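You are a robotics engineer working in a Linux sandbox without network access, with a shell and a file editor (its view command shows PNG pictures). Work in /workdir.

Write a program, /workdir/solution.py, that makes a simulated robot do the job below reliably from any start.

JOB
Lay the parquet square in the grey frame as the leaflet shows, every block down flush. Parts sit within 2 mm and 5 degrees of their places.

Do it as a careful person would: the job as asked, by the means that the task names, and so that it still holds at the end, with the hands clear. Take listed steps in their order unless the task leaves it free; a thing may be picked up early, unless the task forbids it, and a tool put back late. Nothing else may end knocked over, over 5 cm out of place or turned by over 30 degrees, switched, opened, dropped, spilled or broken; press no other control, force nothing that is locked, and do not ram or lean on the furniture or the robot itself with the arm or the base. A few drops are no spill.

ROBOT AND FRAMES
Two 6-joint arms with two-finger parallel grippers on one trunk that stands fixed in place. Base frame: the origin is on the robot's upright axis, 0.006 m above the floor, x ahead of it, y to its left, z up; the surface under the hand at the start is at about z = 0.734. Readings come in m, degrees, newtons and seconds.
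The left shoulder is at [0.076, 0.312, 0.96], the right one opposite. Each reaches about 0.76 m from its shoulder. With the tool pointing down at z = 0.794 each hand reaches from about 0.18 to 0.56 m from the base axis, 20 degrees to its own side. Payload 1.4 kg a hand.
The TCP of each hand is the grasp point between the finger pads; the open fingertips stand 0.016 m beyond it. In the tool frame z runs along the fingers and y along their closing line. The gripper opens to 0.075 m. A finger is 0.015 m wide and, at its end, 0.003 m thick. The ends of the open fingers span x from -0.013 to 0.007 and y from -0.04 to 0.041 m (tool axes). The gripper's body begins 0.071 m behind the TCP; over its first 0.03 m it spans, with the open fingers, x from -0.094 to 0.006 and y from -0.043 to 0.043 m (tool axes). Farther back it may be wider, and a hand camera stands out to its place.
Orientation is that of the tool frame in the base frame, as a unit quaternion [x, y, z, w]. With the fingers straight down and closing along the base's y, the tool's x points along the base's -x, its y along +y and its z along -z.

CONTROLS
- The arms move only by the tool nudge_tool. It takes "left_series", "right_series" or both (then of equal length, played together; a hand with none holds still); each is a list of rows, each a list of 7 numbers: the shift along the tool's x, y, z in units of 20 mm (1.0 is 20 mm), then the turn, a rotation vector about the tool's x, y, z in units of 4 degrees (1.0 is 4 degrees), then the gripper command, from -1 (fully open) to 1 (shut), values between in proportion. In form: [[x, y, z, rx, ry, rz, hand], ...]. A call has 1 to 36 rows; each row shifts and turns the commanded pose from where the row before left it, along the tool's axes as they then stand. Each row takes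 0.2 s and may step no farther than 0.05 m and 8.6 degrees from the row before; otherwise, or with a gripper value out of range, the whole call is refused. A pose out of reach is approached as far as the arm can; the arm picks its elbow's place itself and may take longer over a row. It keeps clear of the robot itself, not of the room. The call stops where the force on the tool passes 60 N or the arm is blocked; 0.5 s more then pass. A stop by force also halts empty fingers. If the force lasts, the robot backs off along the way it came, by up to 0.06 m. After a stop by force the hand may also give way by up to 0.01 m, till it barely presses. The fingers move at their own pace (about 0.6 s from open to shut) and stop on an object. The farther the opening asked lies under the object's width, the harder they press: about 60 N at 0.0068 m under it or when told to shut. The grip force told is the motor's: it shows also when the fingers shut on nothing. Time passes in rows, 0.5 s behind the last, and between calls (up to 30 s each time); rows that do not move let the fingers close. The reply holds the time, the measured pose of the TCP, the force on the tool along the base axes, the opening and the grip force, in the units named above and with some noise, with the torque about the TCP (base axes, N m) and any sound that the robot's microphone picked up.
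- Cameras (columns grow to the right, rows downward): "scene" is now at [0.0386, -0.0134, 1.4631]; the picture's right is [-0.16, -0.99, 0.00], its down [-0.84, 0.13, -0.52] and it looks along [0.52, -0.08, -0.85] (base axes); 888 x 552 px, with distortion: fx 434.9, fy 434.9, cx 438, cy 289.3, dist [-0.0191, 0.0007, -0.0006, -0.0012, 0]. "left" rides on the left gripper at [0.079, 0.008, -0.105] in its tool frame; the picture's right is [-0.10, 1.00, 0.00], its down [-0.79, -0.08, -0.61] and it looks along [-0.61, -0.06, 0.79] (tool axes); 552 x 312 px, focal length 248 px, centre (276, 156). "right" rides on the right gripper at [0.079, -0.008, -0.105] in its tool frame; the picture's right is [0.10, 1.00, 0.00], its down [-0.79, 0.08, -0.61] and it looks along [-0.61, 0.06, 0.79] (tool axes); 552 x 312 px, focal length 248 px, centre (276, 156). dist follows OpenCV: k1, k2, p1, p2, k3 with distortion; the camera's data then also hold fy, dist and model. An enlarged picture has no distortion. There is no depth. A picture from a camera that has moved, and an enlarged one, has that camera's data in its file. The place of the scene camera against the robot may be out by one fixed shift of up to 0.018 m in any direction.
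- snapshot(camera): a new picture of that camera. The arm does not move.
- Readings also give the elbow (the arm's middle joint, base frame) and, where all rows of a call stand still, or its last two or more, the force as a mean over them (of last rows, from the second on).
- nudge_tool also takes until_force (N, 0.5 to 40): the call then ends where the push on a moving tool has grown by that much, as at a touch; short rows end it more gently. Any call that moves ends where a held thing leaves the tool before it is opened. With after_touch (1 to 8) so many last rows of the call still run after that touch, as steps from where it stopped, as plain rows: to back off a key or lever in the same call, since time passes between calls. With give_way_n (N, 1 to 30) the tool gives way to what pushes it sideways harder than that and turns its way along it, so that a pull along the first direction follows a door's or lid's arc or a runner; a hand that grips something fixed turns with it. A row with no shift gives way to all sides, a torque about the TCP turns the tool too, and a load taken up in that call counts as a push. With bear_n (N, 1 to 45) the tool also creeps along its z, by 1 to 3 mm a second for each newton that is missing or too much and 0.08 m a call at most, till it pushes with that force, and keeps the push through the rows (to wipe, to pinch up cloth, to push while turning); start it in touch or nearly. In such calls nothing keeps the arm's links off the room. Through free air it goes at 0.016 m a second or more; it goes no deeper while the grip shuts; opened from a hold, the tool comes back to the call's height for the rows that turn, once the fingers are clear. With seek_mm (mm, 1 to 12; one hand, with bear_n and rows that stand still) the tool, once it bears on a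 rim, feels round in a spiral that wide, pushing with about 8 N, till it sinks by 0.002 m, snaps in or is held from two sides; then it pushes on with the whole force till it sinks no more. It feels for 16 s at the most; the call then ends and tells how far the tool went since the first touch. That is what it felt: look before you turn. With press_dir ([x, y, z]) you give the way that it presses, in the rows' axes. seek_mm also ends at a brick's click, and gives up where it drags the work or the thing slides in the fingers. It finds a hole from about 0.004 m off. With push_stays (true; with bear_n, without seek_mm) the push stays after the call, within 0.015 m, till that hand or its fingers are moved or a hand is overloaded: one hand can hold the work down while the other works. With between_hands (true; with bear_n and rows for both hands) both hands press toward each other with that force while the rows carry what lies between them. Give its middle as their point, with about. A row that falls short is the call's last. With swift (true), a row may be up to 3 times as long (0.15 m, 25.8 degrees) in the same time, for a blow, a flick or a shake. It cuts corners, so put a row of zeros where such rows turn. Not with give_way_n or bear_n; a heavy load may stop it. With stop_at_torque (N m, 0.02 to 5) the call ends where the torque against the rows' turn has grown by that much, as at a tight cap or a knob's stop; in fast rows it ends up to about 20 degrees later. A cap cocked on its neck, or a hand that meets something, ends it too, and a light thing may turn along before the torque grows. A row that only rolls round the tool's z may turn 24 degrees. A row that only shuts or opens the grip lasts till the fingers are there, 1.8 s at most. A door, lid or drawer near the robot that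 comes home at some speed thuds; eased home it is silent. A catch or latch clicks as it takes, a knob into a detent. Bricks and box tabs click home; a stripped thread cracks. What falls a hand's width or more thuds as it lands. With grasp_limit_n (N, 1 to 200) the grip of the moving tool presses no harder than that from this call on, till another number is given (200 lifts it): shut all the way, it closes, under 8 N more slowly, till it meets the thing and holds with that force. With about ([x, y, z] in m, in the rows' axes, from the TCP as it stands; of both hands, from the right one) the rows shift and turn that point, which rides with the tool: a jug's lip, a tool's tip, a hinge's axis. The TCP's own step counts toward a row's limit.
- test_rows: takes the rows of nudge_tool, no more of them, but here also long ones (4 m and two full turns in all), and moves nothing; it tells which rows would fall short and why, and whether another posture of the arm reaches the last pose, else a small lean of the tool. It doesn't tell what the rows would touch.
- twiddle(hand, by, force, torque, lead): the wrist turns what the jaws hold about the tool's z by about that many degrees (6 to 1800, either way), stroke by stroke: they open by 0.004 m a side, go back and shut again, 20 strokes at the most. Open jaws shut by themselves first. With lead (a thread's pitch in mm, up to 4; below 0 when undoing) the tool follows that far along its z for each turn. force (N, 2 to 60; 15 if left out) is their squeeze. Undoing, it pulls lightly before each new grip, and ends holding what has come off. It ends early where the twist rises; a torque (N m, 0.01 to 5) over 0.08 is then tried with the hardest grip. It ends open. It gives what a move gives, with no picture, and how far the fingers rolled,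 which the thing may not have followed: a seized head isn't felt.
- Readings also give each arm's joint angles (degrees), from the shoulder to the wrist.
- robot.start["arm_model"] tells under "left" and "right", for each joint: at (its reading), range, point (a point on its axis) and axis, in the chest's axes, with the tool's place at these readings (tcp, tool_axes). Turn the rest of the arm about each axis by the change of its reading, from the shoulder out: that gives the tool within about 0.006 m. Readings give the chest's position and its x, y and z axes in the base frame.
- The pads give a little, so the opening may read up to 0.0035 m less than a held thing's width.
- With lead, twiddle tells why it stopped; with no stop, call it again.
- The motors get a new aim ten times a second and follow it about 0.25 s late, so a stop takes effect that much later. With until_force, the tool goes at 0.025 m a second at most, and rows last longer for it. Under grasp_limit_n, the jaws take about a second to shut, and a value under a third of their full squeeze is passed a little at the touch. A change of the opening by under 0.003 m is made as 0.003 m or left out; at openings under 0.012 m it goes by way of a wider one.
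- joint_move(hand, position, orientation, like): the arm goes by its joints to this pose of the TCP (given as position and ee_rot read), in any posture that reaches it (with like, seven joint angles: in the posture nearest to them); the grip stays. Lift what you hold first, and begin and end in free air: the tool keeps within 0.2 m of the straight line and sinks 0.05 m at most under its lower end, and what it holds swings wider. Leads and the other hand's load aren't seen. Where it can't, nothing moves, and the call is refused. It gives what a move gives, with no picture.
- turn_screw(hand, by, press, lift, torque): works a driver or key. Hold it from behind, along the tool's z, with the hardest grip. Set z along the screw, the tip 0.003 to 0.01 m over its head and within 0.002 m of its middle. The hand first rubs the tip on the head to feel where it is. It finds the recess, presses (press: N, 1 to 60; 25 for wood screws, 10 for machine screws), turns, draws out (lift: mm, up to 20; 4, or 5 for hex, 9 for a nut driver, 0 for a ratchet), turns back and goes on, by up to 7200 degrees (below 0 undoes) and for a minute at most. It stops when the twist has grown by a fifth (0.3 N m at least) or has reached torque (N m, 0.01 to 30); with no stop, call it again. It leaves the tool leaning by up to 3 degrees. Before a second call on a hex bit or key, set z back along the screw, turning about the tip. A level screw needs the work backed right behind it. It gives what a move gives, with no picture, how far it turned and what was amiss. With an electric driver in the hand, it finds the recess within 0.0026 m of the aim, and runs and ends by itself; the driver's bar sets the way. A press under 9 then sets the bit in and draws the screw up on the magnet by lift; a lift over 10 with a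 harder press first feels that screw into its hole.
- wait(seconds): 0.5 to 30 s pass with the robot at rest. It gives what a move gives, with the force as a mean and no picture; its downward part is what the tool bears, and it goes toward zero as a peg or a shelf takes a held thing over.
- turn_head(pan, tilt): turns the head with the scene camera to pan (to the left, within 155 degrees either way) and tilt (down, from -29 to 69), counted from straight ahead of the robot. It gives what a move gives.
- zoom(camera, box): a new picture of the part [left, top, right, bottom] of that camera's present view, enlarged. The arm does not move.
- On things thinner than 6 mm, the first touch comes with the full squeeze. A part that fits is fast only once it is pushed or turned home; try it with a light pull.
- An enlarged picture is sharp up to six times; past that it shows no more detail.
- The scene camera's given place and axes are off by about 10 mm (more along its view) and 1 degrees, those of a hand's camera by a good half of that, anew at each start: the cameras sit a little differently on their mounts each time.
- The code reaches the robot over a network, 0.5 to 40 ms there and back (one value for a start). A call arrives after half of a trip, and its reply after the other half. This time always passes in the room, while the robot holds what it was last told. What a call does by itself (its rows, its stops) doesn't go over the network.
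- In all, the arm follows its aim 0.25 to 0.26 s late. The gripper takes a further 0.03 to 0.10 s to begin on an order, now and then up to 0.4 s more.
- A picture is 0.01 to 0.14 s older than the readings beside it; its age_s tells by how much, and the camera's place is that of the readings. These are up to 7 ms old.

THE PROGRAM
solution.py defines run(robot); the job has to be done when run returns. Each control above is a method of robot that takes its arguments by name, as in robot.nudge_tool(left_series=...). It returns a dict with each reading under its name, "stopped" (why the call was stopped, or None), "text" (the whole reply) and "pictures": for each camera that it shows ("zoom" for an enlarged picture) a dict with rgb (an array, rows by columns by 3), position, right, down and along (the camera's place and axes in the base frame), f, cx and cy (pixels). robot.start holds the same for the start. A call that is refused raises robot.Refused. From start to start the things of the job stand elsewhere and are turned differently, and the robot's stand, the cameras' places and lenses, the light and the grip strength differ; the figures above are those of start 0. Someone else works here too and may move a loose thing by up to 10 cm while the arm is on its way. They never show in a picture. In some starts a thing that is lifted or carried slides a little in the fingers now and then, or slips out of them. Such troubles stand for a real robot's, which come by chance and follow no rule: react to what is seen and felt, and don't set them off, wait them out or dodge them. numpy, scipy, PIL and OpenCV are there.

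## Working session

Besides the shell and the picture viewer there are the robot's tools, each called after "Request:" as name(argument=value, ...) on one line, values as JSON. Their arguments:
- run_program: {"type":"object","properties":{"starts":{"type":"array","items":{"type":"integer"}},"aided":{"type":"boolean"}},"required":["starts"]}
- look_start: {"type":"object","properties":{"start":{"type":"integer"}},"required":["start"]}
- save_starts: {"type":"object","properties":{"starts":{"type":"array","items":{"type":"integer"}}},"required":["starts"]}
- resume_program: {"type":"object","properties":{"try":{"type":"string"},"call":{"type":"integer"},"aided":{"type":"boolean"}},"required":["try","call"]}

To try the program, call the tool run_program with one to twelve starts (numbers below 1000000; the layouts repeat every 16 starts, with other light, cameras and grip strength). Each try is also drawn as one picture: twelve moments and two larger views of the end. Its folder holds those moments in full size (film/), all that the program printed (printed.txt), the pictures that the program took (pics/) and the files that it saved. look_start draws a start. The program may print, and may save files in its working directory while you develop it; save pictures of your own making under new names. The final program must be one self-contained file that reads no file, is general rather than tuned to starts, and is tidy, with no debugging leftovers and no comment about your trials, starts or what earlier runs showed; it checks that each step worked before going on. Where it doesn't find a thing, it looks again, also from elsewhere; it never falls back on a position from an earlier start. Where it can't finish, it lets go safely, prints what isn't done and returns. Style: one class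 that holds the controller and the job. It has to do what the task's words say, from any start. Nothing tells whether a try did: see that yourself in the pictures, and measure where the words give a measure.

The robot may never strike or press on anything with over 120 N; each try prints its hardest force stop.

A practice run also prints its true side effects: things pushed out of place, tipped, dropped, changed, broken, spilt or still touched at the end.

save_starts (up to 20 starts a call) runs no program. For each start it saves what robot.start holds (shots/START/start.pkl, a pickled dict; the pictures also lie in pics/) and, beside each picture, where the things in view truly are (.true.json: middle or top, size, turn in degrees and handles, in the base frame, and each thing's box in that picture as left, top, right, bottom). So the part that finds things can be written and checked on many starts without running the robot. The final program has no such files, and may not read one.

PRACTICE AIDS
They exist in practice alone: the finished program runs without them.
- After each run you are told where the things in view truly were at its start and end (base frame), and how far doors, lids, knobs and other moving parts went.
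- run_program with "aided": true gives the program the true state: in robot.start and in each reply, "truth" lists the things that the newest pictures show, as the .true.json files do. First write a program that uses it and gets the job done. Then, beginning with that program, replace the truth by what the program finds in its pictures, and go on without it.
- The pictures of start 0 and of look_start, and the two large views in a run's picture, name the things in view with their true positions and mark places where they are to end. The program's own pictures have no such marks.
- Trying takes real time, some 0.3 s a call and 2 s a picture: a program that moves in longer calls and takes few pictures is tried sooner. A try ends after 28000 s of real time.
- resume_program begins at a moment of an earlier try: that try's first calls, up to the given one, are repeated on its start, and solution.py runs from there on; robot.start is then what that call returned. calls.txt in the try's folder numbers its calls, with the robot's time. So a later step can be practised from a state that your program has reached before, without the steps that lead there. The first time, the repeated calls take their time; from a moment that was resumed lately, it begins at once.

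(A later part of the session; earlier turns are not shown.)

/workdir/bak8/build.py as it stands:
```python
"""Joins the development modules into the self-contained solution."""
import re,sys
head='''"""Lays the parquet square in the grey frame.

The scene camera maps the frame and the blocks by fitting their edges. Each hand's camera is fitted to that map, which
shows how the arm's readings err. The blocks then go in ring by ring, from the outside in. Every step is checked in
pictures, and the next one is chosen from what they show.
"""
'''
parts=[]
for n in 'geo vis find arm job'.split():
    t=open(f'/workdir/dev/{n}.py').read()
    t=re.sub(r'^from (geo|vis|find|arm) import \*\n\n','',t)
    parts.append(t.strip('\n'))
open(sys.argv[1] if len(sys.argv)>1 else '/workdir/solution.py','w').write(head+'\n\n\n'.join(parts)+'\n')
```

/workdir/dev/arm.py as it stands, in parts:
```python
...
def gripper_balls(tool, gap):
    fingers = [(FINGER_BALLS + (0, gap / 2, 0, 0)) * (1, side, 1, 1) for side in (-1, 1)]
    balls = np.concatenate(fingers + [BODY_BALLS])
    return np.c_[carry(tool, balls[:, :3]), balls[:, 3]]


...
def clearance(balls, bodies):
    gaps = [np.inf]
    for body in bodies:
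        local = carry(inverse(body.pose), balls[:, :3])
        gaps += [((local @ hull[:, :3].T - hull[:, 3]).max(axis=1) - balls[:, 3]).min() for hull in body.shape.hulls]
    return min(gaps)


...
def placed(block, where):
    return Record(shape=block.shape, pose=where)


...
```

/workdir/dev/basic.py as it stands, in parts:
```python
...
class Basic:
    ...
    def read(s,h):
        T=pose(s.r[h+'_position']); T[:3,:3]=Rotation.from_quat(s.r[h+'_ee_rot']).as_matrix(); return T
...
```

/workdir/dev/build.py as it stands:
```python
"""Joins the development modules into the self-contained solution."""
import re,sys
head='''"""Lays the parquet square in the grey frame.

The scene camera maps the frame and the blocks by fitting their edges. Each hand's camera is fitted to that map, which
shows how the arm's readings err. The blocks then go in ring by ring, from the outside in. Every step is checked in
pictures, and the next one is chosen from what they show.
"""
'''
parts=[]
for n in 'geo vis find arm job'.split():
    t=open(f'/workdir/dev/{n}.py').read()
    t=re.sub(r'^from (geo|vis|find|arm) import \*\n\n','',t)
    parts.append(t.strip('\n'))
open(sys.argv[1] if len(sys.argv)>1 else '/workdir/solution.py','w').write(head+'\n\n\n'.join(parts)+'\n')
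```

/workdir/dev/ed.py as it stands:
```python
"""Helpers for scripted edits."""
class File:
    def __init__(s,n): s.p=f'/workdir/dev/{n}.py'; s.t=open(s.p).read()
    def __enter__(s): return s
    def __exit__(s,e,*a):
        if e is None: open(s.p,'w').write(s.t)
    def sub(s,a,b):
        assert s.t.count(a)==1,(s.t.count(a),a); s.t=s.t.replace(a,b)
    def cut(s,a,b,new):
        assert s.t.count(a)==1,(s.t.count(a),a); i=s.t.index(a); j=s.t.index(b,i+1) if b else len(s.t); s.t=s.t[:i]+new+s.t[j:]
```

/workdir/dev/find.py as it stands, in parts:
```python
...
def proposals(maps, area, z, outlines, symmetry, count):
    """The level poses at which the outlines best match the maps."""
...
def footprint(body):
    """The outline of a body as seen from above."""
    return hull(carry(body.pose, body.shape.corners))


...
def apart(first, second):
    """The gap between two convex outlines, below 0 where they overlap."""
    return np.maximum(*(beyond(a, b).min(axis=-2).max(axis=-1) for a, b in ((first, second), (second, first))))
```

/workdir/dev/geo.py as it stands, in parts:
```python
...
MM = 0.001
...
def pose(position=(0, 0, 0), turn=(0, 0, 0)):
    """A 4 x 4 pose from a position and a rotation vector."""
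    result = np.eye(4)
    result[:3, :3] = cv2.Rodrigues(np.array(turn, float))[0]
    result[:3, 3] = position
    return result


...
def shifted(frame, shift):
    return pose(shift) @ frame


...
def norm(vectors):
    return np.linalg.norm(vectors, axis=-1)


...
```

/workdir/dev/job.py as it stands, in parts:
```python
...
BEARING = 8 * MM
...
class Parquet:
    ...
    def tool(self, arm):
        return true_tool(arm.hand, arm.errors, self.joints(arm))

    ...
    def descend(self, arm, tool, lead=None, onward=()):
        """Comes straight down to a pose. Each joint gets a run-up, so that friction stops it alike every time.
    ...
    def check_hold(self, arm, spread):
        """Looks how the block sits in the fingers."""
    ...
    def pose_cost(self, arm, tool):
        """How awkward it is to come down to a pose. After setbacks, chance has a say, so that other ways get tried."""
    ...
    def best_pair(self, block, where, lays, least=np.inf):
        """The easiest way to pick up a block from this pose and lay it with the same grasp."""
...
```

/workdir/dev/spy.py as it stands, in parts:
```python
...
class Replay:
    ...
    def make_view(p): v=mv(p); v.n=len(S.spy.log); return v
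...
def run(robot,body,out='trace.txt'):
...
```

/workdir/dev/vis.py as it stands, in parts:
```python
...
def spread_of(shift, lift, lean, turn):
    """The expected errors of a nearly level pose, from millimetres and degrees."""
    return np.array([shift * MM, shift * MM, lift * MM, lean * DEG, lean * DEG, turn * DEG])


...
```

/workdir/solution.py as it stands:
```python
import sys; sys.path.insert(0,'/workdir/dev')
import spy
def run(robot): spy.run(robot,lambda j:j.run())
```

View /workdir/tmp/lf.png

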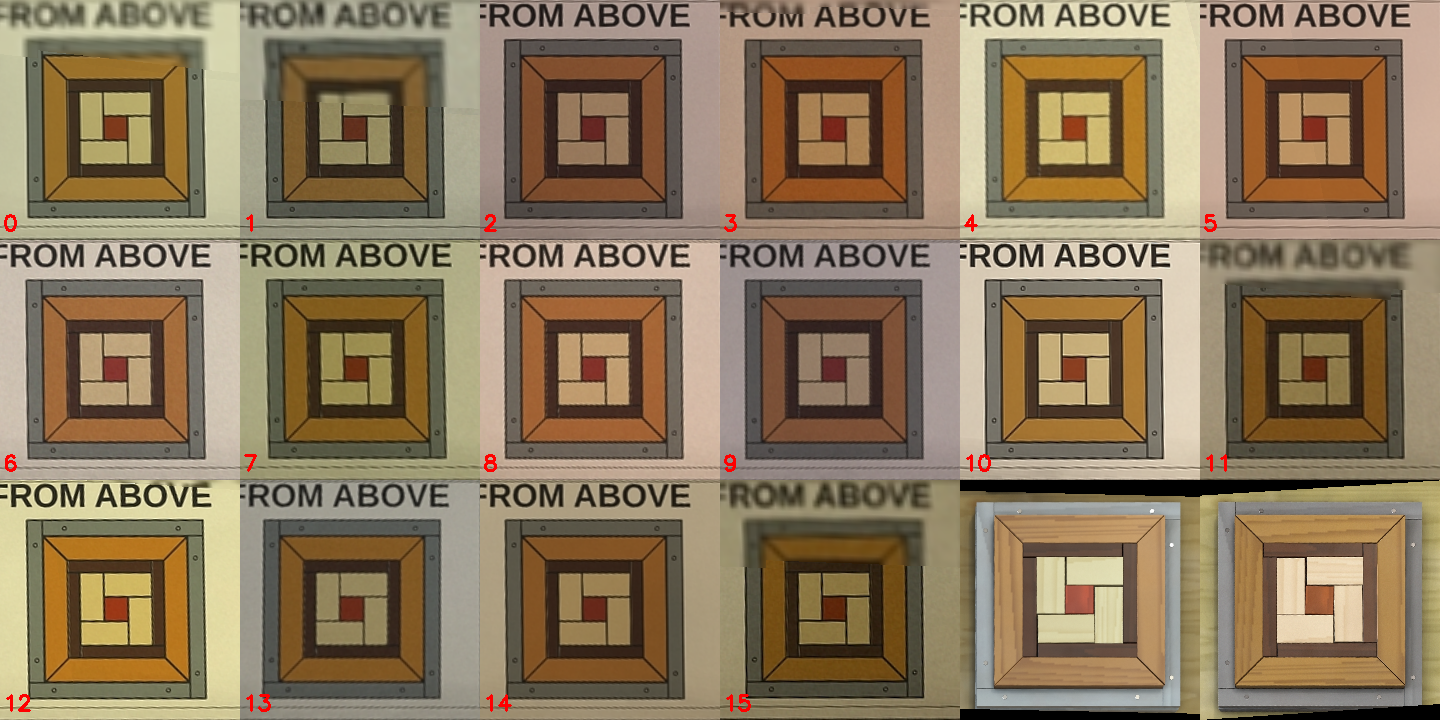

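```bash
cd /workdir; python3 - <<'E'
import cv2,numpy as np
a=cv2.imread('tmp/lf.png'); T=[a[240*(k//6):240*(k//6+1),240*(k%6):240*(k%6+1)] for k in range(18)]
o=[cv2.resize((np.clip(T[k][45:195,45:195].mean(2)/90,0,1)*255).astype(np.uint8),None,fx=2.4,fy=2.4,interpolation=cv2.INTER_CUBIC) for k in (6,8,10,16)]
cv2.imwrite('tmp/lf2.png',np.hstack(o))
E
```

```text
(no output)
```

View /workdir/tmp/lf2.png

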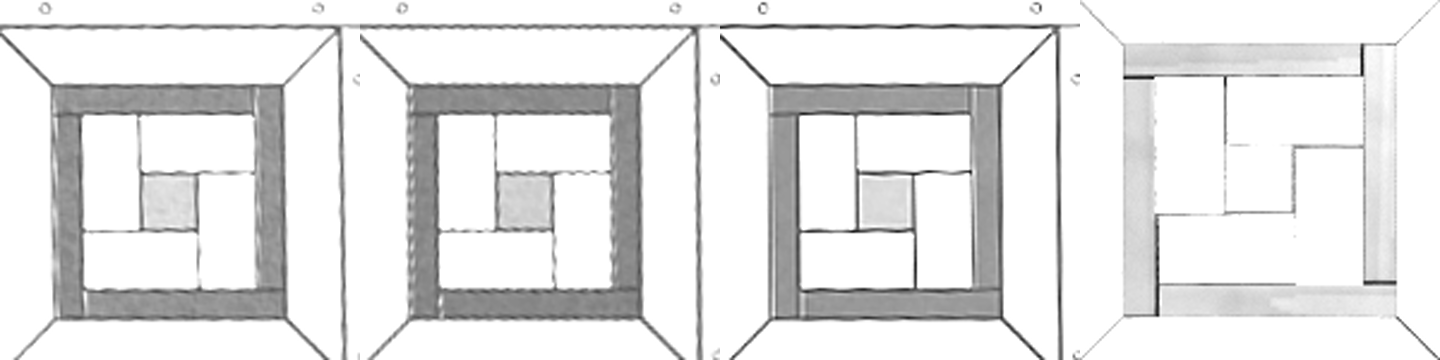

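```bash
cd /workdir/dev && python3 - <<'E'
from ed import File
with File('job') as f:
    f.sub("> 0.5 * norm(plan.stroke):","> max(0.5 * norm(plan.stroke), MM):")
E
cd /workdir; python3 dev/build.py; python3 - <<'E'
import ast,re,collections
t=open('solution.py').read(); T=ast.parse(t)
defs=[n.name for n in ast.walk(T) if isinstance(n,(ast.FunctionDef,ast.ClassDef))]+[x.id for n in T.body if isinstance(n,ast.Assign) for g in n.targets for x in ast.walk(g) if isinstance(x,ast.Name)]
uses=collections.Counter([n.id for n in ast.walk(T) if isinstance(n,ast.Name) and isinstance(n.ctx,ast.Load)]+[n.attr for n in ast.walk(T) if isinstance(n,ast.Attribute)])
print('unused',[d for d in defs if not uses[d]]); print('dups',[d for d,c in collections.Counter(defs).items() if c>1])
for f in ast.walk(T):
    if isinstance(f,ast.FunctionDef):
        st={n.id for n in ast.walk(f) if isinstance(n,ast.Name) and isinstance(n.ctx,ast.Store)}|{a.arg for a in f.args.args}
        ld={n.id for n in ast.walk(f) if isinstance(n,ast.Name) and isinstance(n.ctx,ast.Load)}
        if st-ld-{'_'}: print(f.name,st-ld-{'_'})
print(len(t.splitlines()),'lines; longest',sorted(len(l) for l in t.splitlines())[-25:])
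print([ast.unparse(n) for n in ast.walk(T) if isinstance(n,(ast.Import,ast.ImportFrom))])
E
grep -n "open(\|print(\|pickle\|trial\|start " solution.py; awk 'length>135{print FILENAME":"FNR": "$0}' dev/geo.py dev/vis.py dev/find.py dev/arm.py dev/job.py
```

```text
unused ['__init__']
dups ['run']
planned_tool {'self'}
swing {'self'}
1682 lines; longest [131, 131, 132, 132, 132, 132, 133, 133, 134, 134, 134, 135, 135, 136, 136, 140, 140, 141, 142, 142, 142, 144, 144, 152, 154]
['import itertools', 'from types import SimpleNamespace as Record', 'import cv2', 'import numpy as np', 'from scipy import ndimage, optimize', 'from scipy.spatial.transform import Rotation']
541:def footprint(body):
640:    trials = [arm.errors] + [arm.errors + 1e-3 * UNKNOWNS * one.reshape(UNKNOWNS.shape) for one in np.eye(UNKNOWNS.size)]
641:    tools = [true_tool(arm.hand, errors, joints + errors[BACKLASH] * arm.way) for errors in trials]
754:    return hull(np.r_[footprint(block), footprint(placed(block, goal))])
947:        start = self.planned_tool(arm)
1265:        return [footprint(body) for body in [Record(shape=rail, pose=self.frame.pose) for rail in FRAME.rails] + blocks]
1307:        others = [footprint(other) for other in self.laid()]
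1309:            lambda short: all(apart(footprint(placed(block, slot @ pose((0, -short - 0.02, 0)))), other) > -2 * MM for other in others),
1406:            blocked = any(apart(swept(block, goal), other) < min(apart(footprint(block), other), 0) - MM for other in others)
1418:        others = [other for other in self.outlines(self.laid()) if apart(footprint(placed(block, target)), other) < 6 * MM]
1425:            spare = np.array([apart(footprint(placed(block, at(step))), other) - play for other in others]) / MM
1607:            if other is not blocks[chosen] and apart(footprint(other), needed) < 0.012:
1631:        self.ground = hull(np.concatenate([footprint(body) for body in [self.frame] + self.blocks]))
1668:            print("The robot refused:", refusal)
1678:        print(f"Not done; still to be laid: {left}." if left else "The parquet square is laid.")
dev/vis.py:153:     """The ends of the body's edges, and the steps across their chamfers; seen from low down, a chamfer's inner border makes the outline."""
dev/vis.py:202:     """The contrast across each bit of edge, at these offsets in pixels. In a joint, the step from the dark gap up to the body counts most."""
dev/vis.py:270:             return Record(pose=pivot, motion=np.eye(4), support=0.0, count=0, edge=np.zeros(0, int), borne=np.zeros(0), contrast=np.zeros(0))
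dev/find.py:62:     ring = np.concatenate([np.linspace(a + grow * n, b + grow * n, 16)[4:-4] for a, b, n in zip(outline, np.roll(outline, -1, axis=0), outward(outline))])
dev/job.py:285:             for guess, search in itertools.product(proposals(maps, area, z, [SHAPES[kind].outline], SYMMETRY[kind], 25), (False, True)):
dev/job.py:341:             finds = sorted(filter(self.is_vacant, finds), key=lambda found: -merit(found) - likeness(views, stray.kind, found, known))[:count]
dev/job.py:526:             lambda short: all(apart(footprint(placed(block, slot @ pose((0, -short - 0.02, 0)))), other) > -2 * MM for other in others),
dev/job.py:531:             cost, short = min((self.pose_cost(arm, slot @ pose((0, -short, 0)) @ grasp.tool) + (short and 2.5 + short * 15), short) for short in shorts)
dev/job.py:565:             onward = self.best_pair(block, spot, lays, best.cost).cost if lays else 20 * norm(spot[:2, 3] - self.frame.pose[:2, 3] + (0.1, 0))
dev/job.py:579:                 back = next((back for back in np.arange(30) * MM if clearance(gripper_balls(shifted(tool, -way * back), 0), [block]) > 0), 0.03)
dev/job.py:581:                 cost = max(self.pose_cost(arm, start), self.pose_cost(arm, shifted(end, way * BEARING))) + 200 * back + 3 * (1 + tool[2, 2])
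dev/job.py:702:             if not (self.descend(arm, shifted(seated, UP * (THICK - 3 * MM)), onward=onward) and self.check_hold(arm, spread_of(1, 2, 2, 0.5))):
```

```bash
cd /workdir; python3 dev/kin.py 1 1 11 | cut -d' ' -f1-3,5- > tmp/before.txt; cd dev && python3 - <<'E'
from ed import File
with File('vis') as f:
    f.sub('''    """The ends of the body's edges, and the steps across their chamfers; seen from low down, a chamfer's inner border makes the outline."""
''','''    """The ends of the body's edges, and the steps across their chamfers.

    Seen from low down, a chamfer's inner border makes the outline.
    """
''')
    f.sub('''    """The contrast across each bit of edge, at these offsets in pixels. In a joint, the step from the dark gap up to the body counts most."""
''','''    """The contrast across each bit of edge, at these offsets in pixels.

    In a joint, the step from the dark gap up to the body counts most.
    """
''')
    f.sub('''support=0.0, count=0, edge=np.zeros(0, int)''','''support=0.0, count=0,
                          edge=np.zeros(0, int)''')
    f.sub('def make_view(picture):','# Fitting the edges of known shapes to pictures.\n\ndef make_view(picture):')
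with File('geo') as f:
    f.sub('def pose(position=(0, 0, 0)','# Poses and the kinematics of the arms.\n\ndef pose(position=(0, 0, 0)')
with File('find') as f:
    f.sub('''[4:-4] for a, b, n in zip(''','''[4:-4]
                           for a, b, n in zip(''')
    f.sub('CELL = 0.002\n','# Finding the frame, the leaflet and the blocks.\n\nCELL = 0.002\n')
with File('arm') as f:
    f.sub('    trials = [arm','    variants = [arm'); f.sub('for errors in trials]','for errors in variants]')
with File('job') as f:
    f.sub('''            for guess, search in itertools.product(proposals(maps, area, z, [SHAPES[kind].outline], SYMMETRY[kind], 25), (False, True)):
''','''            guesses = proposals(maps, area, z, [SHAPES[kind].outline], SYMMETRY[kind], 25)
            for guess, search in itertools.product(guesses, (False, True)):
''')
    f.sub('''            finds = sorted(filter(self.is_vacant, finds), key=lambda''','''            finds = sorted(filter(self.is_vacant, finds),
                           key=lambda''')
    f.sub('''        shorts = [0] + list(itertools.takewhile(
            lambda short: all(apart(footprint(placed(block, slot @ pose((0, -short - 0.02, 0)))), other) > -2 * MM for other in others),
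            np.arange(0.012, 0.13, 0.012)))
''','''        shorts = [0]
        for short in np.arange(0.012, 0.13, 0.012):
            outline = footprint(placed(block, slot @ pose((0, -short - 0.02, 0))))
            if any(apart(outline, other) < -2 * MM for other in others):
                break
            shorts.append(short)
''')
    f.sub('''            cost, short = min((self.pose_cost(arm, slot @ pose((0, -short, 0)) @ grasp.tool) + (short and 2.5 + short * 15), short) for short in shorts)
''','''            costs = [self.pose_cost(arm, slot @ pose((0, -by, 0)) @ grasp.tool) + (2.5 + 15 * by if by else 0) for by in shorts]
            cost, short = min(zip(costs, shorts))
''')
    f.sub('''            onward = self.best_pair(block, spot, lays, best.cost).cost if lays else 20 * norm(spot[:2, 3] - self.frame.pose[:2, 3] + (0.1, 0))
''','''            if lays:
                onward = self.best_pair(block, spot, lays, best.cost).cost
            else:
                onward = 20 * norm(spot[:2, 3] - self.frame.pose[:2, 3] + (0.1, 0))
''')
    f.sub('''                back = next((back for back in np.arange(30) * MM if clearance(gripper_balls(shifted(tool, -way * back), 0), [block]) > 0), 0.03)
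''','''                back = 0
                while back < 0.0295 and clearance(gripper_balls(shifted(tool, -way * back), 0), [block]) <= 0:
                    back += MM
''')
    f.sub('''shifted(end, way * BEARING))) + 200 * back + 3 * (1 + tool[2, 2])
''','''shifted(end, way * BEARING)))
                cost += 200 * back + 3 * (1 + tool[2, 2])
''')
    f.sub('''            if not (self.descend(arm, shifted(seated, UP * (THICK - 3 * MM)), onward=onward) and self.check_hold(arm, spread_of(1, 2, 2, 0.5))):
''','''            lowered = self.descend(arm, shifted(seated, UP * (THICK - 3 * MM)), onward=onward)
            if not (lowered and self.check_hold(arm, spread_of(1, 2, 2, 0.5))):
''')
E
cd /workdir; python3 dev/kin.py 1 1 11 | cut -d' ' -f1-3,5- > tmp/after.txt; diff tmp/before.txt tmp/after.txt && echo same plans; python3 dev/build.py; cat > tmp/rp.py <<'E'
"""Replays a log through the built solution and compares the calls."""
import sys,importlib.util,numpy as np; sys.path.insert(0,'dev')
import spy
sp=importlib.util.spec_from_file_location('sol','solution.py'); m=importlib.util.module_from_spec(sp); sp.loader.exec_module(m)
class R(spy.Replay):
    worst=0
    def __getattr__(s,name):
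        g=spy.Replay.__getattr__(s,name)
        def f(**k):
            r=g(**k)
            if name=='nudge_tool':
                for key,v in k.items(): R.worst=max(R.worst,np.abs(np.array(v)-np.array(s.all[s.n-1][1][key])).max())
            return r
        return f
r=R(sys.argv[1]); m.run(r); print(r.n,'of',len(r.all),'calls, worst difference',R.worst)
E
python3 tmp/rp.py runs/038_start52
```

```text
same plans
The parquet square is laid.
424 of 424 calls, worst difference 0
```

```bash
cd /workdir && wc -l solution.py && python3 -c "import ast;ast.parse(open('solution.py').read());print('ok')" && sed -n 1,80p solution.py && grep -n "open(\|pickle\|import " solution.py
```

```text
1709 solution.py
ok
"""Lays the parquet square in the grey frame.

The scene camera maps the frame and the blocks by fitting their edges. Each hand's camera is fitted to that map, which
shows how the arm's readings err. The blocks then go in ring by ring, from the outside in. Every step is checked in
pictures, and the next one is chosen from what they show.
"""
import itertools
from types import SimpleNamespace as Record

import cv2
import numpy as np
from scipy import ndimage, optimize
from scipy.spatial.transform import Rotation

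MM = 0.001
DEG = np.pi / 180
UP = np.array([0.0, 0.0, 1.0])
SIDE = {"left": 1, "right": -1}

# The arms: yaw, shoulder, elbow, wrist pitch, wrist swing, roll.
JOINT_LOW = np.array([-140, -88, 22, -88, -88, -118]) * DEG
JOINT_HIGH = np.array([140, 118, 175, 88, 88, 118]) * DEG
UPPER_ARM = 0.264
FOREARM = np.array([-0.06, 0.0, 0.245])
WRIST_LINK = 0.074
WRIST_TO_TCP = np.array([0.044, 0.0, 0.1663])
FULL_GAP = 0.075


# Poses and the kinematics of the arms.

def pose(position=(0, 0, 0), turn=(0, 0, 0)):
    """A 4 x 4 pose from a position and a rotation vector."""
    result = np.eye(4)
    result[:3, :3] = cv2.Rodrigues(np.array(turn, float))[0]
    result[:3, 3] = position
    return result


def flat_pose(x, y, z, yaw):
    return pose((x, y, z), (0, 0, yaw))


def inverse(frame):
    result = np.eye(4)
    result[:3, :3] = frame[:3, :3].T
    result[:3, 3] = -frame[:3, 3] @ frame[:3, :3]
    return result


def carry(frame, points):
    return np.asarray(points) @ frame[:3, :3].T + frame[:3, 3]


def shifted(frame, shift):
    return pose(shift) @ frame


def turn_of(frame):
    return Rotation.from_matrix(frame[:3, :3]).as_rotvec()


def yaw_of(frame):
    return np.arctan2(frame[1, 0], frame[0, 0])


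def wrap(angle, period=2 * np.pi):
    return (angle + period / 2) % period - period / 2


def norm(vectors):
    return np.linalg.norm(vectors, axis=-1)


def unit(vectors):
    return vectors / np.maximum(norm(vectors), 1e-12)[..., None]


def between(first, last, share):
    step = inverse(first) @ last
7:import itertools
8:from types import SimpleNamespace as Record
10:import cv2
11:import numpy as np
12:from scipy import ndimage, optimize
13:from scipy.spatial.transform import Rotation
```

Request:
run_program(starts=[200,201,202,203,204,205,206,207,208,209,210,211])

```text
start 200: the program ran to its end; ended at 1196 s after 469 calls; force stops 0; side effects: none; picture: runs/039_start200/film.png
truly, at the start (base frame, m): oak border middle [0.475, -0.13, 0.756], turned 6.0 degrees; oak border middle [0.594, -0.205, 0.756], turned 3.0 degrees; oak border middle [0.525, -0.295, 0.756], turned 14.0 degrees; oak border middle [0.524, -0.377, 0.756], turned -179.0 degrees; walnut strip middle [0.461, 0.224, 0.756], turned 14.0 degrees; walnut strip middle [0.457, 0.367, 0.756], turned 9.0 degrees; walnut strip middle [0.48, 0.434, 0.756], turned 8.0 degrees; walnut strip middle [0.471, 0.475, 0.756], turned 15.0 degrees; maple block middle [0.236, 0.388, 0.756], turned -71.0 degrees; maple block middle [0.352, 0.272, 0.756], turned -110.0 degrees; maple block middle [0.258, 0.275, 0.756], turned 55.0 degrees; maple block middle [0.457, 0.542, 0.756], turned -32.0 degrees; cherry square middle [0.343, 0.453, 0.756], turned -176.0 degrees; leaflet middle [0.717, 0.224, 0.88], turned -70.0 degrees
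truly, at the end (base frame, m): oak border middle [0.384, 0.023, 0.768], turned -78.0 degrees; oak border middle [0.571, 0.064, 0.768], turned 102.0 degrees; oak border middle [0.497, -0.05, 0.768], turned 12.0 degrees; oak border middle [0.458, 0.137, 0.768], turned -168.0 degrees; walnut strip middle [0.413, 0.02, 0.768], turned -78.0 degrees; walnut strip middle [0.501, -0.02, 0.768], turned 12.0 degrees; walnut strip middle [0.541, 0.067, 0.768], turned -78.0 degrees; walnut strip middle [0.455, 0.108, 0.768], turned 12.0 degrees; maple block middle [0.487, 0.085, 0.768], turned 12.0 degrees; maple block middle [0.52, 0.032, 0.768], turned 102.0 degrees; maple block middle [0.435, 0.055, 0.768], turned -78.0 degrees; maple block middle [0.466, 0.002, 0.768], turned 12.0 degrees; cherry square middle [0.478, 0.043, 0.768], turned 102.0 degrees; stripped gear middle [0.153, 0.782, 0.751], turned -48.0 degrees; blue tray middle [0.294, 0.741, 0.759], turned -82.0 degrees
The parquet square is laid.

start 201: the program ran to its end; ended at 1324 s after 556 calls; force stops 0; side effects: none; picture: runs/039_start201/film.png
truly, at the start (base frame, m): oak border middle [0.483, -0.132, 0.745], turned -169.0 degrees; oak border middle [0.43, -0.231, 0.745], turned 6.0 degrees; oak border middle [0.397, -0.294, 0.745], turned 3.0 degrees; oak border middle [0.393, -0.385, 0.745], turned 1.0 degrees; walnut strip middle [0.403, 0.212, 0.745], turned -6.0 degrees; walnut strip middle [0.647, 0.476, 0.745], turned 109.0 degrees; walnut strip middle [0.384, 0.425, 0.745], turned 7.0 degrees; walnut strip middle [0.455, 0.537, 0.745], turned 31.0 degrees; maple block middle [0.233, 0.057, 0.745], turned 177.0 degrees; maple block middle [0.229, 0.173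, 0.745], turned 103.0 degrees; maple block middle [0.243, 0.518, 0.745], turned -158.0 degrees; maple block middle [0.37, 0.317, 0.745], turned -162.0 degrees; cherry square middle [0.546, 0.323, 0.745], turned 179.0 degrees; blue tray middle [0.348, 0.764, 0.748], turned -91.0 degrees
truly, at the end (base frame, m): oak border middle [0.321, 0.041, 0.757], turned -87.0 degrees; oak border middle [0.512, 0.051, 0.757], turned 93.0 degrees; oak border middle [0.421, -0.049, 0.757], turned 3.0 degrees; oak border middle [0.412, 0.141, 0.757], turned -177.0 degrees; walnut strip middle [0.483, 0.059, 0.757], turned -87.0 degrees; walnut strip middle [0.35, 0.033, 0.757], turned 93.0 degrees; walnut strip middle [0.405, 0.113, 0.757], turned 3.0 degrees; walnut strip middle [0.43, -0.021, 0.757], turned 3.0 degrees; maple block middle [0.377, 0.064, 0.757], turned 93.0 degrees; maple block middle [0.435, 0.084, 0.757], turned -176.0 degrees; maple block middle [0.4, 0.006, 0.757], turned -177.0 degrees; maple block middle [0.456, 0.028, 0.757], turned 93.0 degrees; cherry square middle [0.417, 0.045, 0.757], turned -176.0 degrees; stripped gear middle [0.215, 0.827, 0.74], turned -57.0 degrees; blue tray middle [0.348, 0.764, 0.748], turned -91.0 degrees
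The parquet square is laid.

start 202: the program ran to its end; ended at 1035 s after 433 calls; force stops 0; side effects: none; picture: runs/039_start202/film.png
truly, at the start (base frame, m): oak border middle [0.444, -0.128, 0.751], turned -152.0 degrees; oak border middle [0.481, -0.214, 0.751], turned 8.0 degrees; oak border middle [0.479, -0.311, 0.751], turned -154.0 degrees; oak border middle [0.545, -0.374, 0.751], turned -166.0 degrees; walnut strip middle [0.47, 0.242, 0.751], turned -174.0 degrees; walnut strip middle [0.528, 0.4, 0.751], turned -8.0 degrees; walnut strip middle [0.464, 0.476, 0.751], turned 4.0 degrees; walnut strip middle [0.407, 0.513, 0.751], turned 14.0 degrees; maple block middle [0.327, 0.564, 0.751], turned -103.0 degrees; maple block middle [0.214, 0.244, 0.751], turned 149.0 degrees; maple block middle [0.262, 0.355, 0.751], turned -172.0 degrees; maple block middle [0.222, 0.464, 0.751], turned -83.0 degrees; cherry square middle [0.328, 0.209, 0.751], turned -140.0 degrees; leaflet middle [0.7, 0.136, 0.874], turned -77.0 degrees
truly, at the end (base frame, m): oak border middle [0.344, 0.037, 0.763], turned -75.0 degrees; oak border middle [0.461, -0.031, 0.763], turned 15.0 degrees; oak border middle [0.529, 0.085, 0.763], turned 105.0 degrees; oak border middle [0.412, 0.153, 0.763], turned -165.0 degrees; walnut strip middle [0.499, 0.088, 0.763], turned 105.0 degrees; walnut strip middle [0.463, -0.002, 0.763], turned 15.0 degrees; walnut strip middle [0.374, 0.035, 0.763], turned -75.0 degrees; walnut strip middle [0.409, 0.123, 0.763], turned 15.0 degrees; maple block middle [0.479, 0.051, 0.763], turned 105.0 degrees; maple block middle [0.444, 0.104, 0.763], turned -165.0 degrees; maple block middle [0.394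, 0.07, 0.763], turned 105.0 degrees; maple block middle [0.428, 0.018, 0.763], turned -165.0 degrees; cherry square middle [0.436, 0.061, 0.763], turned -75.0 degrees; blue tray middle [0.216, 0.747, 0.754], turned -79.0 degrees
The parquet square is laid.

start 203: the program ran to its end; ended at 1168 s after 490 calls; force stops 0; side effects: none; picture: runs/039_start203/film.png
truly, at the start (base frame, m): oak border middle [0.479, -0.28, 0.752], turned 8.0 degrees; oak border middle [0.455, -0.364, 0.752], turned 1.0 degrees; oak border middle [0.512, -0.427, 0.752], turned -2.0 degrees; oak border middle [0.574, -0.52, 0.752], turned -8.0 degrees; walnut strip middle [0.51, 0.127, 0.752], turned -86.0 degrees; walnut strip middle [0.712, 0.234, 0.752], turned 9.0 degrees; walnut strip middle [0.55, 0.268, 0.752], turned -173.0 degrees; walnut strip middle [0.548, 0.352, 0.752], turned -10.0 degrees; maple block middle [0.517, 0.464, 0.752], turned 95.0 degrees; maple block middle [0.405, 0.233, 0.752], turned 27.0 degrees; maple block middle [0.422, 0.384, 0.752], turned -149.0 degrees; maple block middle [0.683, 0.128, 0.752], turned 20.0 degrees; cherry square middle [0.382, 0.077, 0.752], turned 57.0 degrees; stripped gear middle [0.392, 0.699, 0.747], turned -61.0 degrees; blue tray middle [0.521, 0.626, 0.755], turned -95.0 degrees
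truly, at the end (base frame, m): oak border middle [0.542, -0.19, 0.764], turned -1.0 degrees; oak border middle [0.447, -0.093, 0.764], turned -91.0 degrees; oak border middle [0.638, -0.095, 0.764], turned 89.0 degrees; oak border middle [0.544, 0.001, 0.764], turned 179.0 degrees; walnut strip middle [0.535, -0.027, 0.764], turned -1.0 degrees; walnut strip middle [0.61, -0.085, 0.764], turned -91.0 degrees; walnut strip middle [0.475, -0.103, 0.764], turned 89.0 degrees; walnut strip middle [0.552, -0.162, 0.764], turned 179.0 degrees; maple block middle [0.504, -0.073, 0.764], turned -91.0 degrees; maple block middle [0.563, -0.057, 0.764], turned -2.0 degrees; maple block middle [0.522, -0.133, 0.764], turned -1.0 degrees; maple block middle [0.581, -0.115, 0.764], turned 89.0 degrees; cherry square middle [0.541, -0.094, 0.764], turned 88.0 degrees; stripped gear middle [0.392, 0.699, 0.747], turned -61.0 degrees
The parquet square is laid.

start 204: the program ran to its end; ended at 954 s after 406 calls; force stops 0; side effects: none; picture: runs/039_start204/film.png
truly, at the start (base frame, m): oak border middle [0.312, -0.293, 0.757], turned -20.0 degrees; oak border middle [0.345, -0.385, 0.757], turned -7.0 degrees; oak border middle [0.254, -0.435, 0.757], turned 170.0 degrees; oak border middle [0.3, -0.52, 0.757], turned 164.0 degrees; walnut strip middle [0.566, 0.156, 0.757], turned -150.0 degrees; walnut strip middle [0.485, 0.071, 0.757], turned -174.0 degrees; walnut strip middle [0.656, 0.352, 0.757], turned -99.0 degrees; walnut strip middle [0.522, 0.412, 0.757], turned 34.0 degrees; maple block middle [0.348, 0.196, 0.757], turned -127.0 degrees; maple block middle [0.348, 0.322, 0.757], turned -88.0 degrees; maple block middle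 [0.453, 0.248, 0.757], turned 74.0 degrees; maple block middle [0.27, 0.252, 0.757], turned 77.0 degrees; cherry square middle [0.278, 0.042, 0.757], turned -89.0 degrees; stripped gear middle [0.372, 0.683, 0.752], turned -68.0 degrees; blue tray middle [0.49, 0.595, 0.76], turned -102.0 degrees; leaflet middle [0.697, -0.278, 0.88], turned -90.0 degrees
truly, at the end (base frame, m): oak border middle [0.404, -0.217, 0.769], turned -8.0 degrees; oak border middle [0.513, -0.137, 0.769], turned 81.0 degrees; oak border middle [0.324, -0.109, 0.769], turned -98.0 degrees; oak border middle [0.433, -0.028, 0.769], turned 172.0 degrees; walnut strip middle [0.351, -0.122, 0.769], turned 82.0 degrees; walnut strip middle [0.486, -0.122, 0.769], turned -99.0 degrees; walnut strip middle [0.418, -0.191, 0.769], turned 172.0 degrees; walnut strip middle [0.419, -0.055, 0.769], turned -8.0 degrees; maple block middle [0.454, -0.147, 0.769], turned -98.0 degrees; maple block middle [0.383, -0.097, 0.769], turned -98.0 degrees; maple block middle [0.393, -0.158, 0.769], turned -9.0 degrees; maple block middle [0.443, -0.087, 0.769], turned 171.0 degrees; cherry square middle [0.419, -0.123, 0.769], turned -99.0 degrees; stripped gear middle [0.372, 0.683, 0.752], turned -68.0 degrees
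The parquet square is laid.

start 205: the program ran to its end; ended at 1160 s after 587 calls; force stops 0; side effects: none; picture: runs/039_start205/film.png
truly, at the start (base frame, m): oak border middle [0.446, -0.179, 0.742], turned 3.0 degrees; oak border middle [0.456, -0.246, 0.742], turned -2.0 degrees; oak border middle [0.446, -0.318, 0.742], turned -10.0 degrees; oak border middle [0.457, -0.4, 0.742], turned -4.0 degrees; walnut strip middle [0.444, 0.246, 0.742], turned 43.0 degrees; walnut strip middle [0.601, 0.203, 0.742], turned -69.0 degrees; walnut strip middle [0.571, 0.325, 0.742], turned 173.0 degrees; walnut strip middle [0.527, 0.512, 0.742], turned -61.0 degrees; maple block middle [0.287, 0.189, 0.742], turned 62.0 degrees; maple block middle [0.421, 0.573, 0.742], turned 81.0 degrees; maple block middle [0.338, 0.348, 0.742], turned 56.0 degrees; maple block middle [0.354, 0.514, 0.742], turned -82.0 degrees; cherry square middle [0.609, 0.456, 0.742], turned 18.0 degrees; stripped gear middle [0.329, 0.812, 0.736], turned -62.0 degrees; blue tray middle [0.456, 0.737, 0.745], turned -96.0 degrees
truly, at the end (base frame, m): oak border middle [0.369, 0.019, 0.754], turned -92.0 degrees; oak border middle [0.462, -0.079, 0.754], turned -2.0 degrees; oak border middle [0.468, 0.112, 0.754], turned 178.0 degrees; oak border middle [0.56, 0.013, 0.754], turned 88.0 degrees; walnut strip middle [0.458, 0.084, 0.754], turned -2.0 degrees; walnut strip middle [0.532, 0.024, 0.754], turned -92.0 degrees; walnut strip middle [0.473, -0.051, 0.754], turned 178.0 degrees; walnut strip middle [0.397, 0.009, 0.754], turned 88.0 degrees; maple block middle [0.427, 0.037, 0.754], turned -93.0 degrees; maple block middle [0.486, 0.055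, 0.754], turned -2.0 degrees; maple block middle [0.445, -0.022, 0.754], turned -2.0 degrees; maple block middle [0.503, -0.005, 0.754], turned 88.0 degrees; cherry square middle [0.465, 0.016, 0.754], turned -2.0 degrees
The parquet square is laid.

start 206: the program ran to its end; ended at 1075 s after 439 calls; force stops 0; side effects: none; picture: runs/039_start206/film.png
truly, at the start (base frame, m): oak border middle [0.488, -0.199, 0.758], turned 9.0 degrees; oak border middle [0.409, -0.3, 0.758], turned 4.0 degrees; oak border middle [0.451, -0.373, 0.758], turned 14.0 degrees; oak border middle [0.602, -0.41, 0.758], turned 7.0 degrees; walnut strip middle [0.424, 0.241, 0.758], turned 13.0 degrees; walnut strip middle [0.237, 0.261, 0.758], turned 176.0 degrees; walnut strip middle [0.453, 0.175, 0.758], turned -16.0 degrees; walnut strip middle [0.395, 0.362, 0.758], turned 147.0 degrees; maple block middle [0.217, 0.08, 0.758], turned -19.0 degrees; maple block middle [0.324, 0.505, 0.758], turned 122.0 degrees; maple block middle [0.295, 0.133, 0.758], turned -76.0 degrees; maple block middle [0.257, 0.34, 0.758], turned -179.0 degrees; cherry square middle [0.256, -0.057, 0.758], turned -56.0 degrees
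truly, at the end (base frame, m): oak border middle [0.527, -0.008, 0.77], turned 102.0 degrees; oak border middle [0.34, -0.047, 0.77], turned -78.0 degrees; oak border middle [0.453, -0.121, 0.77], turned 12.0 degrees; oak border middle [0.414, 0.066, 0.77], turned -168.0 degrees; walnut strip middle [0.41, 0.036, 0.77], turned 12.0 degrees; walnut strip middle [0.457, -0.091, 0.77], turned 11.0 degrees; walnut strip middle [0.497, -0.004, 0.77], turned -78.0 degrees; walnut strip middle [0.37, -0.051, 0.77], turned 102.0 degrees; maple block middle [0.476, -0.039, 0.77], turned -79.0 degrees; maple block middle [0.445, 0.014, 0.77], turned 12.0 degrees; maple block middle [0.391, -0.017, 0.77], turned -79.0 degrees; maple block middle [0.423, -0.069, 0.77], turned 11.0 degrees; cherry square middle [0.433, -0.028, 0.77], turned 101.0 degrees; blue tray middle [0.254, 0.67, 0.761], turned -82.0 degrees
The parquet square is laid.

start 207: the program ran to its end; ended at 1085 s after 423 calls; force stops 0; side effects: none; picture: runs/039_start207/film.png
truly, at the start (base frame, m): oak border middle [0.57, -0.232, 0.754], turned -9.0 degrees; oak border middle [0.366, -0.17, 0.754], turned 93.0 degrees; oak border middle [0.581, -0.387, 0.754], turned -6.0 degrees; oak border middle [0.622, -0.462, 0.754], turned 2.0 degrees; walnut strip middle [0.494, 0.195, 0.754], turned 2.0 degrees; walnut strip middle [0.574, 0.142, 0.754], turned -173.0 degrees; walnut strip middle [0.56, 0.291, 0.754], turned -156.0 degrees; walnut strip middle [0.631, 0.404, 0.754], turned 160.0 degrees; maple block middle [0.356, 0.334, 0.754], turned -105.0 degrees; maple block middle [0.343, 0.089, 0.754], turned 135.0 degrees; maple block middle [0.37, 0.203, 0.754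], turned 50.0 degrees; maple block middle [0.482, 0.504, 0.754], turned -75.0 degrees; cherry square middle [0.415, 0.122, 0.754], turned -178.0 degrees; blue tray middle [0.47, 0.664, 0.757], turned -92.0 degrees; stripped gear middle [0.337, 0.729, 0.749], turned -58.0 degrees
truly, at the end (base frame, m): oak border middle [0.537, -0.149, 0.766], turned 2.0 degrees; oak border middle [0.529, 0.042, 0.766], turned -178.0 degrees; oak border middle [0.628, -0.049, 0.766], turned 92.0 degrees; oak border middle [0.437, -0.058, 0.766], turned -88.0 degrees; walnut strip middle [0.6, -0.041, 0.766], turned -88.0 degrees; walnut strip middle [0.466, -0.066, 0.766], turned 92.0 degrees; walnut strip middle [0.521, 0.013, 0.766], turned -178.0 degrees; walnut strip middle [0.546, -0.121, 0.766], turned -178.0 degrees; maple block middle [0.493, -0.035, 0.766], turned 92.0 degrees; maple block middle [0.573, -0.072, 0.766], turned 92.0 degrees; maple block middle [0.515, -0.091, 0.766], turned 2.0 degrees; maple block middle [0.551, -0.014, 0.766], turned -178.0 degrees; cherry square middle [0.533, -0.053, 0.766], turned 92.0 degrees; stripped gear middle [0.337, 0.729, 0.749], turned -58.0 degrees
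The parquet square is laid.

start 208: the program ran to its end; ended at 15 s after 8 calls; force stops 0; side effects: none; picture: runs/039_start208/film.png
truly, at the start (base frame, m): oak border middle [0.346, -0.052, 0.744], turned 79.0 degrees; oak border middle [0.467, -0.265, 0.744], turned 4.0 degrees; oak border middle [0.44, -0.384, 0.744], turned -14.0 degrees; oak border middle [0.549, -0.488, 0.744], turned 173.0 degrees; walnut strip middle [0.659, 0.163, 0.744], turned -5.0 degrees; walnut strip middle [0.511, 0.104, 0.744], turned -2.0 degrees; walnut strip middle [0.586, 0.29, 0.744], turned -36.0 degrees; walnut strip middle [0.567, 0.423, 0.744], turned 124.0 degrees; maple block middle [0.381, 0.158, 0.744], turned 154.0 degrees; maple block middle [0.421, 0.431, 0.744], turned 12.0 degrees; maple block middle [0.679, 0.38, 0.744], turned -158.0 degrees; maple block middle [0.454, 0.297, 0.744], turned 109.0 degrees; cherry square middle [0.509, 0.195, 0.744], turned 42.0 degrees; stripped gear middle [0.427, 0.746, 0.738], turned -65.0 degrees; blue tray middle [0.55, 0.666, 0.747], turned -99.0 degrees
truly, at the end (base frame, m): oak border middle [0.346, -0.052, 0.744], turned 79.0 degrees; oak border middle [0.467, -0.265, 0.744], turned 4.0 degrees; oak border middle [0.44, -0.384, 0.744], turned -14.0 degrees; oak border middle [0.549, -0.488, 0.744], turned 173.0 degrees; walnut strip middle [0.659, 0.163, 0.744], turned -5.0 degrees; walnut strip middle [0.511, 0.104, 0.744], turned -2.0 degrees; walnut strip middle [0.586, 0.29, 0.744], turned -36.0 degrees; walnut strip middle [0.567, 0.423, 0.744], turned 124.0 degrees; maple block middle [0.381, 0.158, 0.744], turned 154.0 degrees; maple block middle [0.421, 0.431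, 0.744], turned 12.0 degrees; maple block middle [0.679, 0.38, 0.744], turned -158.0 degrees; maple block middle [0.454, 0.297, 0.744], turned 109.0 degrees; cherry square middle [0.509, 0.195, 0.744], turned 42.0 degrees
Not done; still to be laid: 4 oak, 4 walnut, 4 maple, 1 cherry.

start 209: the program ran to its end; ended at 1361 s after 564 calls; force stops 0; side effects: none; picture: runs/039_start209/film.png
truly, at the start (base frame, m): oak border middle [0.318, -0.191, 0.741], turned -79.0 degrees; oak border middle [0.409, -0.396, 0.741], turned 150.0 degrees; oak border middle [0.377, -0.506, 0.741], turned -10.0 degrees; oak border middle [0.426, -0.575, 0.741], turned 175.0 degrees; walnut strip middle [0.716, 0.029, 0.741], turned 171.0 degrees; walnut strip middle [0.659, 0.084, 0.741], turned -4.0 degrees; walnut strip middle [0.538, 0.353, 0.741], turned 115.0 degrees; walnut strip middle [0.717, 0.224, 0.741], turned -43.0 degrees; maple block middle [0.443, -0.014, 0.741], turned -73.0 degrees; maple block middle [0.529, 0.186, 0.741], turned 69.0 degrees; maple block middle [0.409, 0.096, 0.741], turned -25.0 degrees; maple block middle [0.402, 0.202, 0.741], turned -43.0 degrees; cherry square middle [0.619, -0.029, 0.741], turned 65.0 degrees
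truly, at the end (base frame, m): oak border middle [0.403, -0.2, 0.753], turned -96.0 degrees; oak border middle [0.593, -0.221, 0.753], turned 84.0 degrees; oak border middle [0.488, -0.306, 0.753], turned -6.0 degrees; oak border middle [0.508, -0.116, 0.753], turned 174.0 degrees; walnut strip middle [0.566, -0.208, 0.753], turned -96.0 degrees; walnut strip middle [0.495, -0.143, 0.753], turned -6.0 degrees; walnut strip middle [0.43, -0.214, 0.753], turned 84.0 degrees; walnut strip middle [0.501, -0.278, 0.753], turned 174.0 degrees; maple block middle [0.522, -0.174, 0.753], turned 174.0 degrees; maple block middle [0.535, -0.235, 0.753], turned 84.0 degrees; maple block middle [0.462, -0.187, 0.753], turned -97.0 degrees; maple block middle [0.474, -0.246, 0.753], turned 174.0 degrees; cherry square middle [0.497, -0.211, 0.753], turned 84.0 degrees; stripped gear middle [0.42, 0.593, 0.736], turned -66.0 degrees
The parquet square is laid.

start 210: the program ran to its end; ended at 1018 s after 447 calls; force stops 0; side effects: none; picture: runs/039_start210/film.png
truly, at the start (base frame, m): oak border middle [0.457, -0.027, 0.755], turned 16.0 degrees; oak border middle [0.479, -0.108, 0.755], turned 19.0 degrees; oak border middle [0.587, -0.168, 0.755], turned 15.0 degrees; oak border middle [0.586, -0.251, 0.755], turned 20.0 degrees; walnut strip middle [0.583, 0.464, 0.755], turned -38.0 degrees; walnut strip middle [0.448, 0.722, 0.755], turned 93.0 degrees; walnut strip middle [0.461, 0.591, 0.755], turned 21.0 degrees; walnut strip middle [0.292, 0.574, 0.755], turned -102.0 degrees; maple block middle [0.245, 0.319, 0.755], turned -106.0 degrees; maple block middle [0.379, 0.343, 0.755], turned 14.0 degrees; maple block middle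 [0.349, 0.464, 0.755], turned -5.0 degrees; maple block middle [0.213, 0.457, 0.755], turned -114.0 degrees; cherry square middle [0.279, 0.141, 0.755], turned 165.0 degrees
truly, at the end (base frame, m): oak border middle [0.365, 0.132, 0.767], turned -75.0 degrees; oak border middle [0.482, 0.063, 0.767], turned 15.0 degrees; oak border middle [0.434, 0.248, 0.767], turned -165.0 degrees; oak border middle [0.55, 0.18, 0.767], turned 105.0 degrees; walnut strip middle [0.521, 0.182, 0.767], turned -75.0 degrees; walnut strip middle [0.395, 0.129, 0.767], turned -75.0 degrees; walnut strip middle [0.484, 0.093, 0.767], turned 15.0 degrees; walnut strip middle [0.431, 0.218, 0.767], turned -165.0 degrees; maple block middle [0.416, 0.163, 0.767], turned 105.0 degrees; maple block middle [0.449, 0.113, 0.767], turned 15.0 degrees; maple block middle [0.468, 0.198, 0.767], turned 15.0 degrees; maple block middle [0.5, 0.146, 0.767], turned -75.0 degrees; cherry square middle [0.458, 0.156, 0.767], turned -76.0 degrees; blue tray middle [0.243, 0.843, 0.758], turned -79.0 degrees
The parquet square is laid.

start 211: the program ran to its end; ended at 983 s after 412 calls; force stops 0; side effects: none; picture: runs/039_start211/film.png
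truly, at the start (base frame, m): oak border middle [0.367, -0.355, 0.758], turned 169.0 degrees; oak border middle [0.407, -0.446, 0.758], turned -3.0 degrees; oak border middle [0.421, -0.512, 0.758], turned -8.0 degrees; oak border middle [0.312, -0.564, 0.758], turned -9.0 degrees; walnut strip middle [0.48, 0.103, 0.758], turned 156.0 degrees; walnut strip middle [0.644, 0.218, 0.758], turned 136.0 degrees; walnut strip middle [0.495, 0.176, 0.758], turned -2.0 degrees; walnut strip middle [0.416, 0.277, 0.758], turned 0.0 degrees; maple block middle [0.314, 0.008, 0.758], turned -164.0 degrees; maple block middle [0.334, 0.088, 0.758], turned -15.0 degrees; maple block middle [0.338, 0.364, 0.758], turned 4.0 degrees; maple block middle [0.344, 0.217, 0.758], turned -14.0 degrees; cherry square middle [0.604, 0.01, 0.758], turned 115.0 degrees; blue tray middle [0.491, 0.539, 0.761], turned -101.0 degrees; stripped gear middle [0.371, 0.624, 0.752], turned -67.0 degrees
truly, at the end (base frame, m): oak border middle [0.448, -0.085, 0.77], turned 173.0 degrees; oak border middle [0.531, -0.192, 0.77], turned 83.0 degrees; oak border middle [0.424, -0.275, 0.77], turned -7.0 degrees; oak border middle [0.341, -0.167, 0.77], turned -97.0 degrees; walnut strip middle [0.435, -0.112, 0.77], turned 173.0 degrees; walnut strip middle [0.504, -0.178, 0.77], turned 83.0 degrees; walnut strip middle [0.368, -0.18, 0.77], turned -97.0 degrees; walnut strip middle [0.437, -0.248, 0.77], turned 173.0 degrees; maple block middle [0.414, -0.215, 0.77], turned 173.0 degrees; maple block middle [0.461, -0.144, 0.77], turned 173.0 degrees; maple block middle [0.472, -0.203, 0.77], turned -97.0 degrees; maple block middle [0.399, -0.156, 0.77], turned -97.0 degrees; cherry square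 middle [0.436, -0.179, 0.77], turned -7.0 degrees; stripped gear middle [0.371, 0.624, 0.752], turned -67.0 degrees
The parquet square is laid.
```

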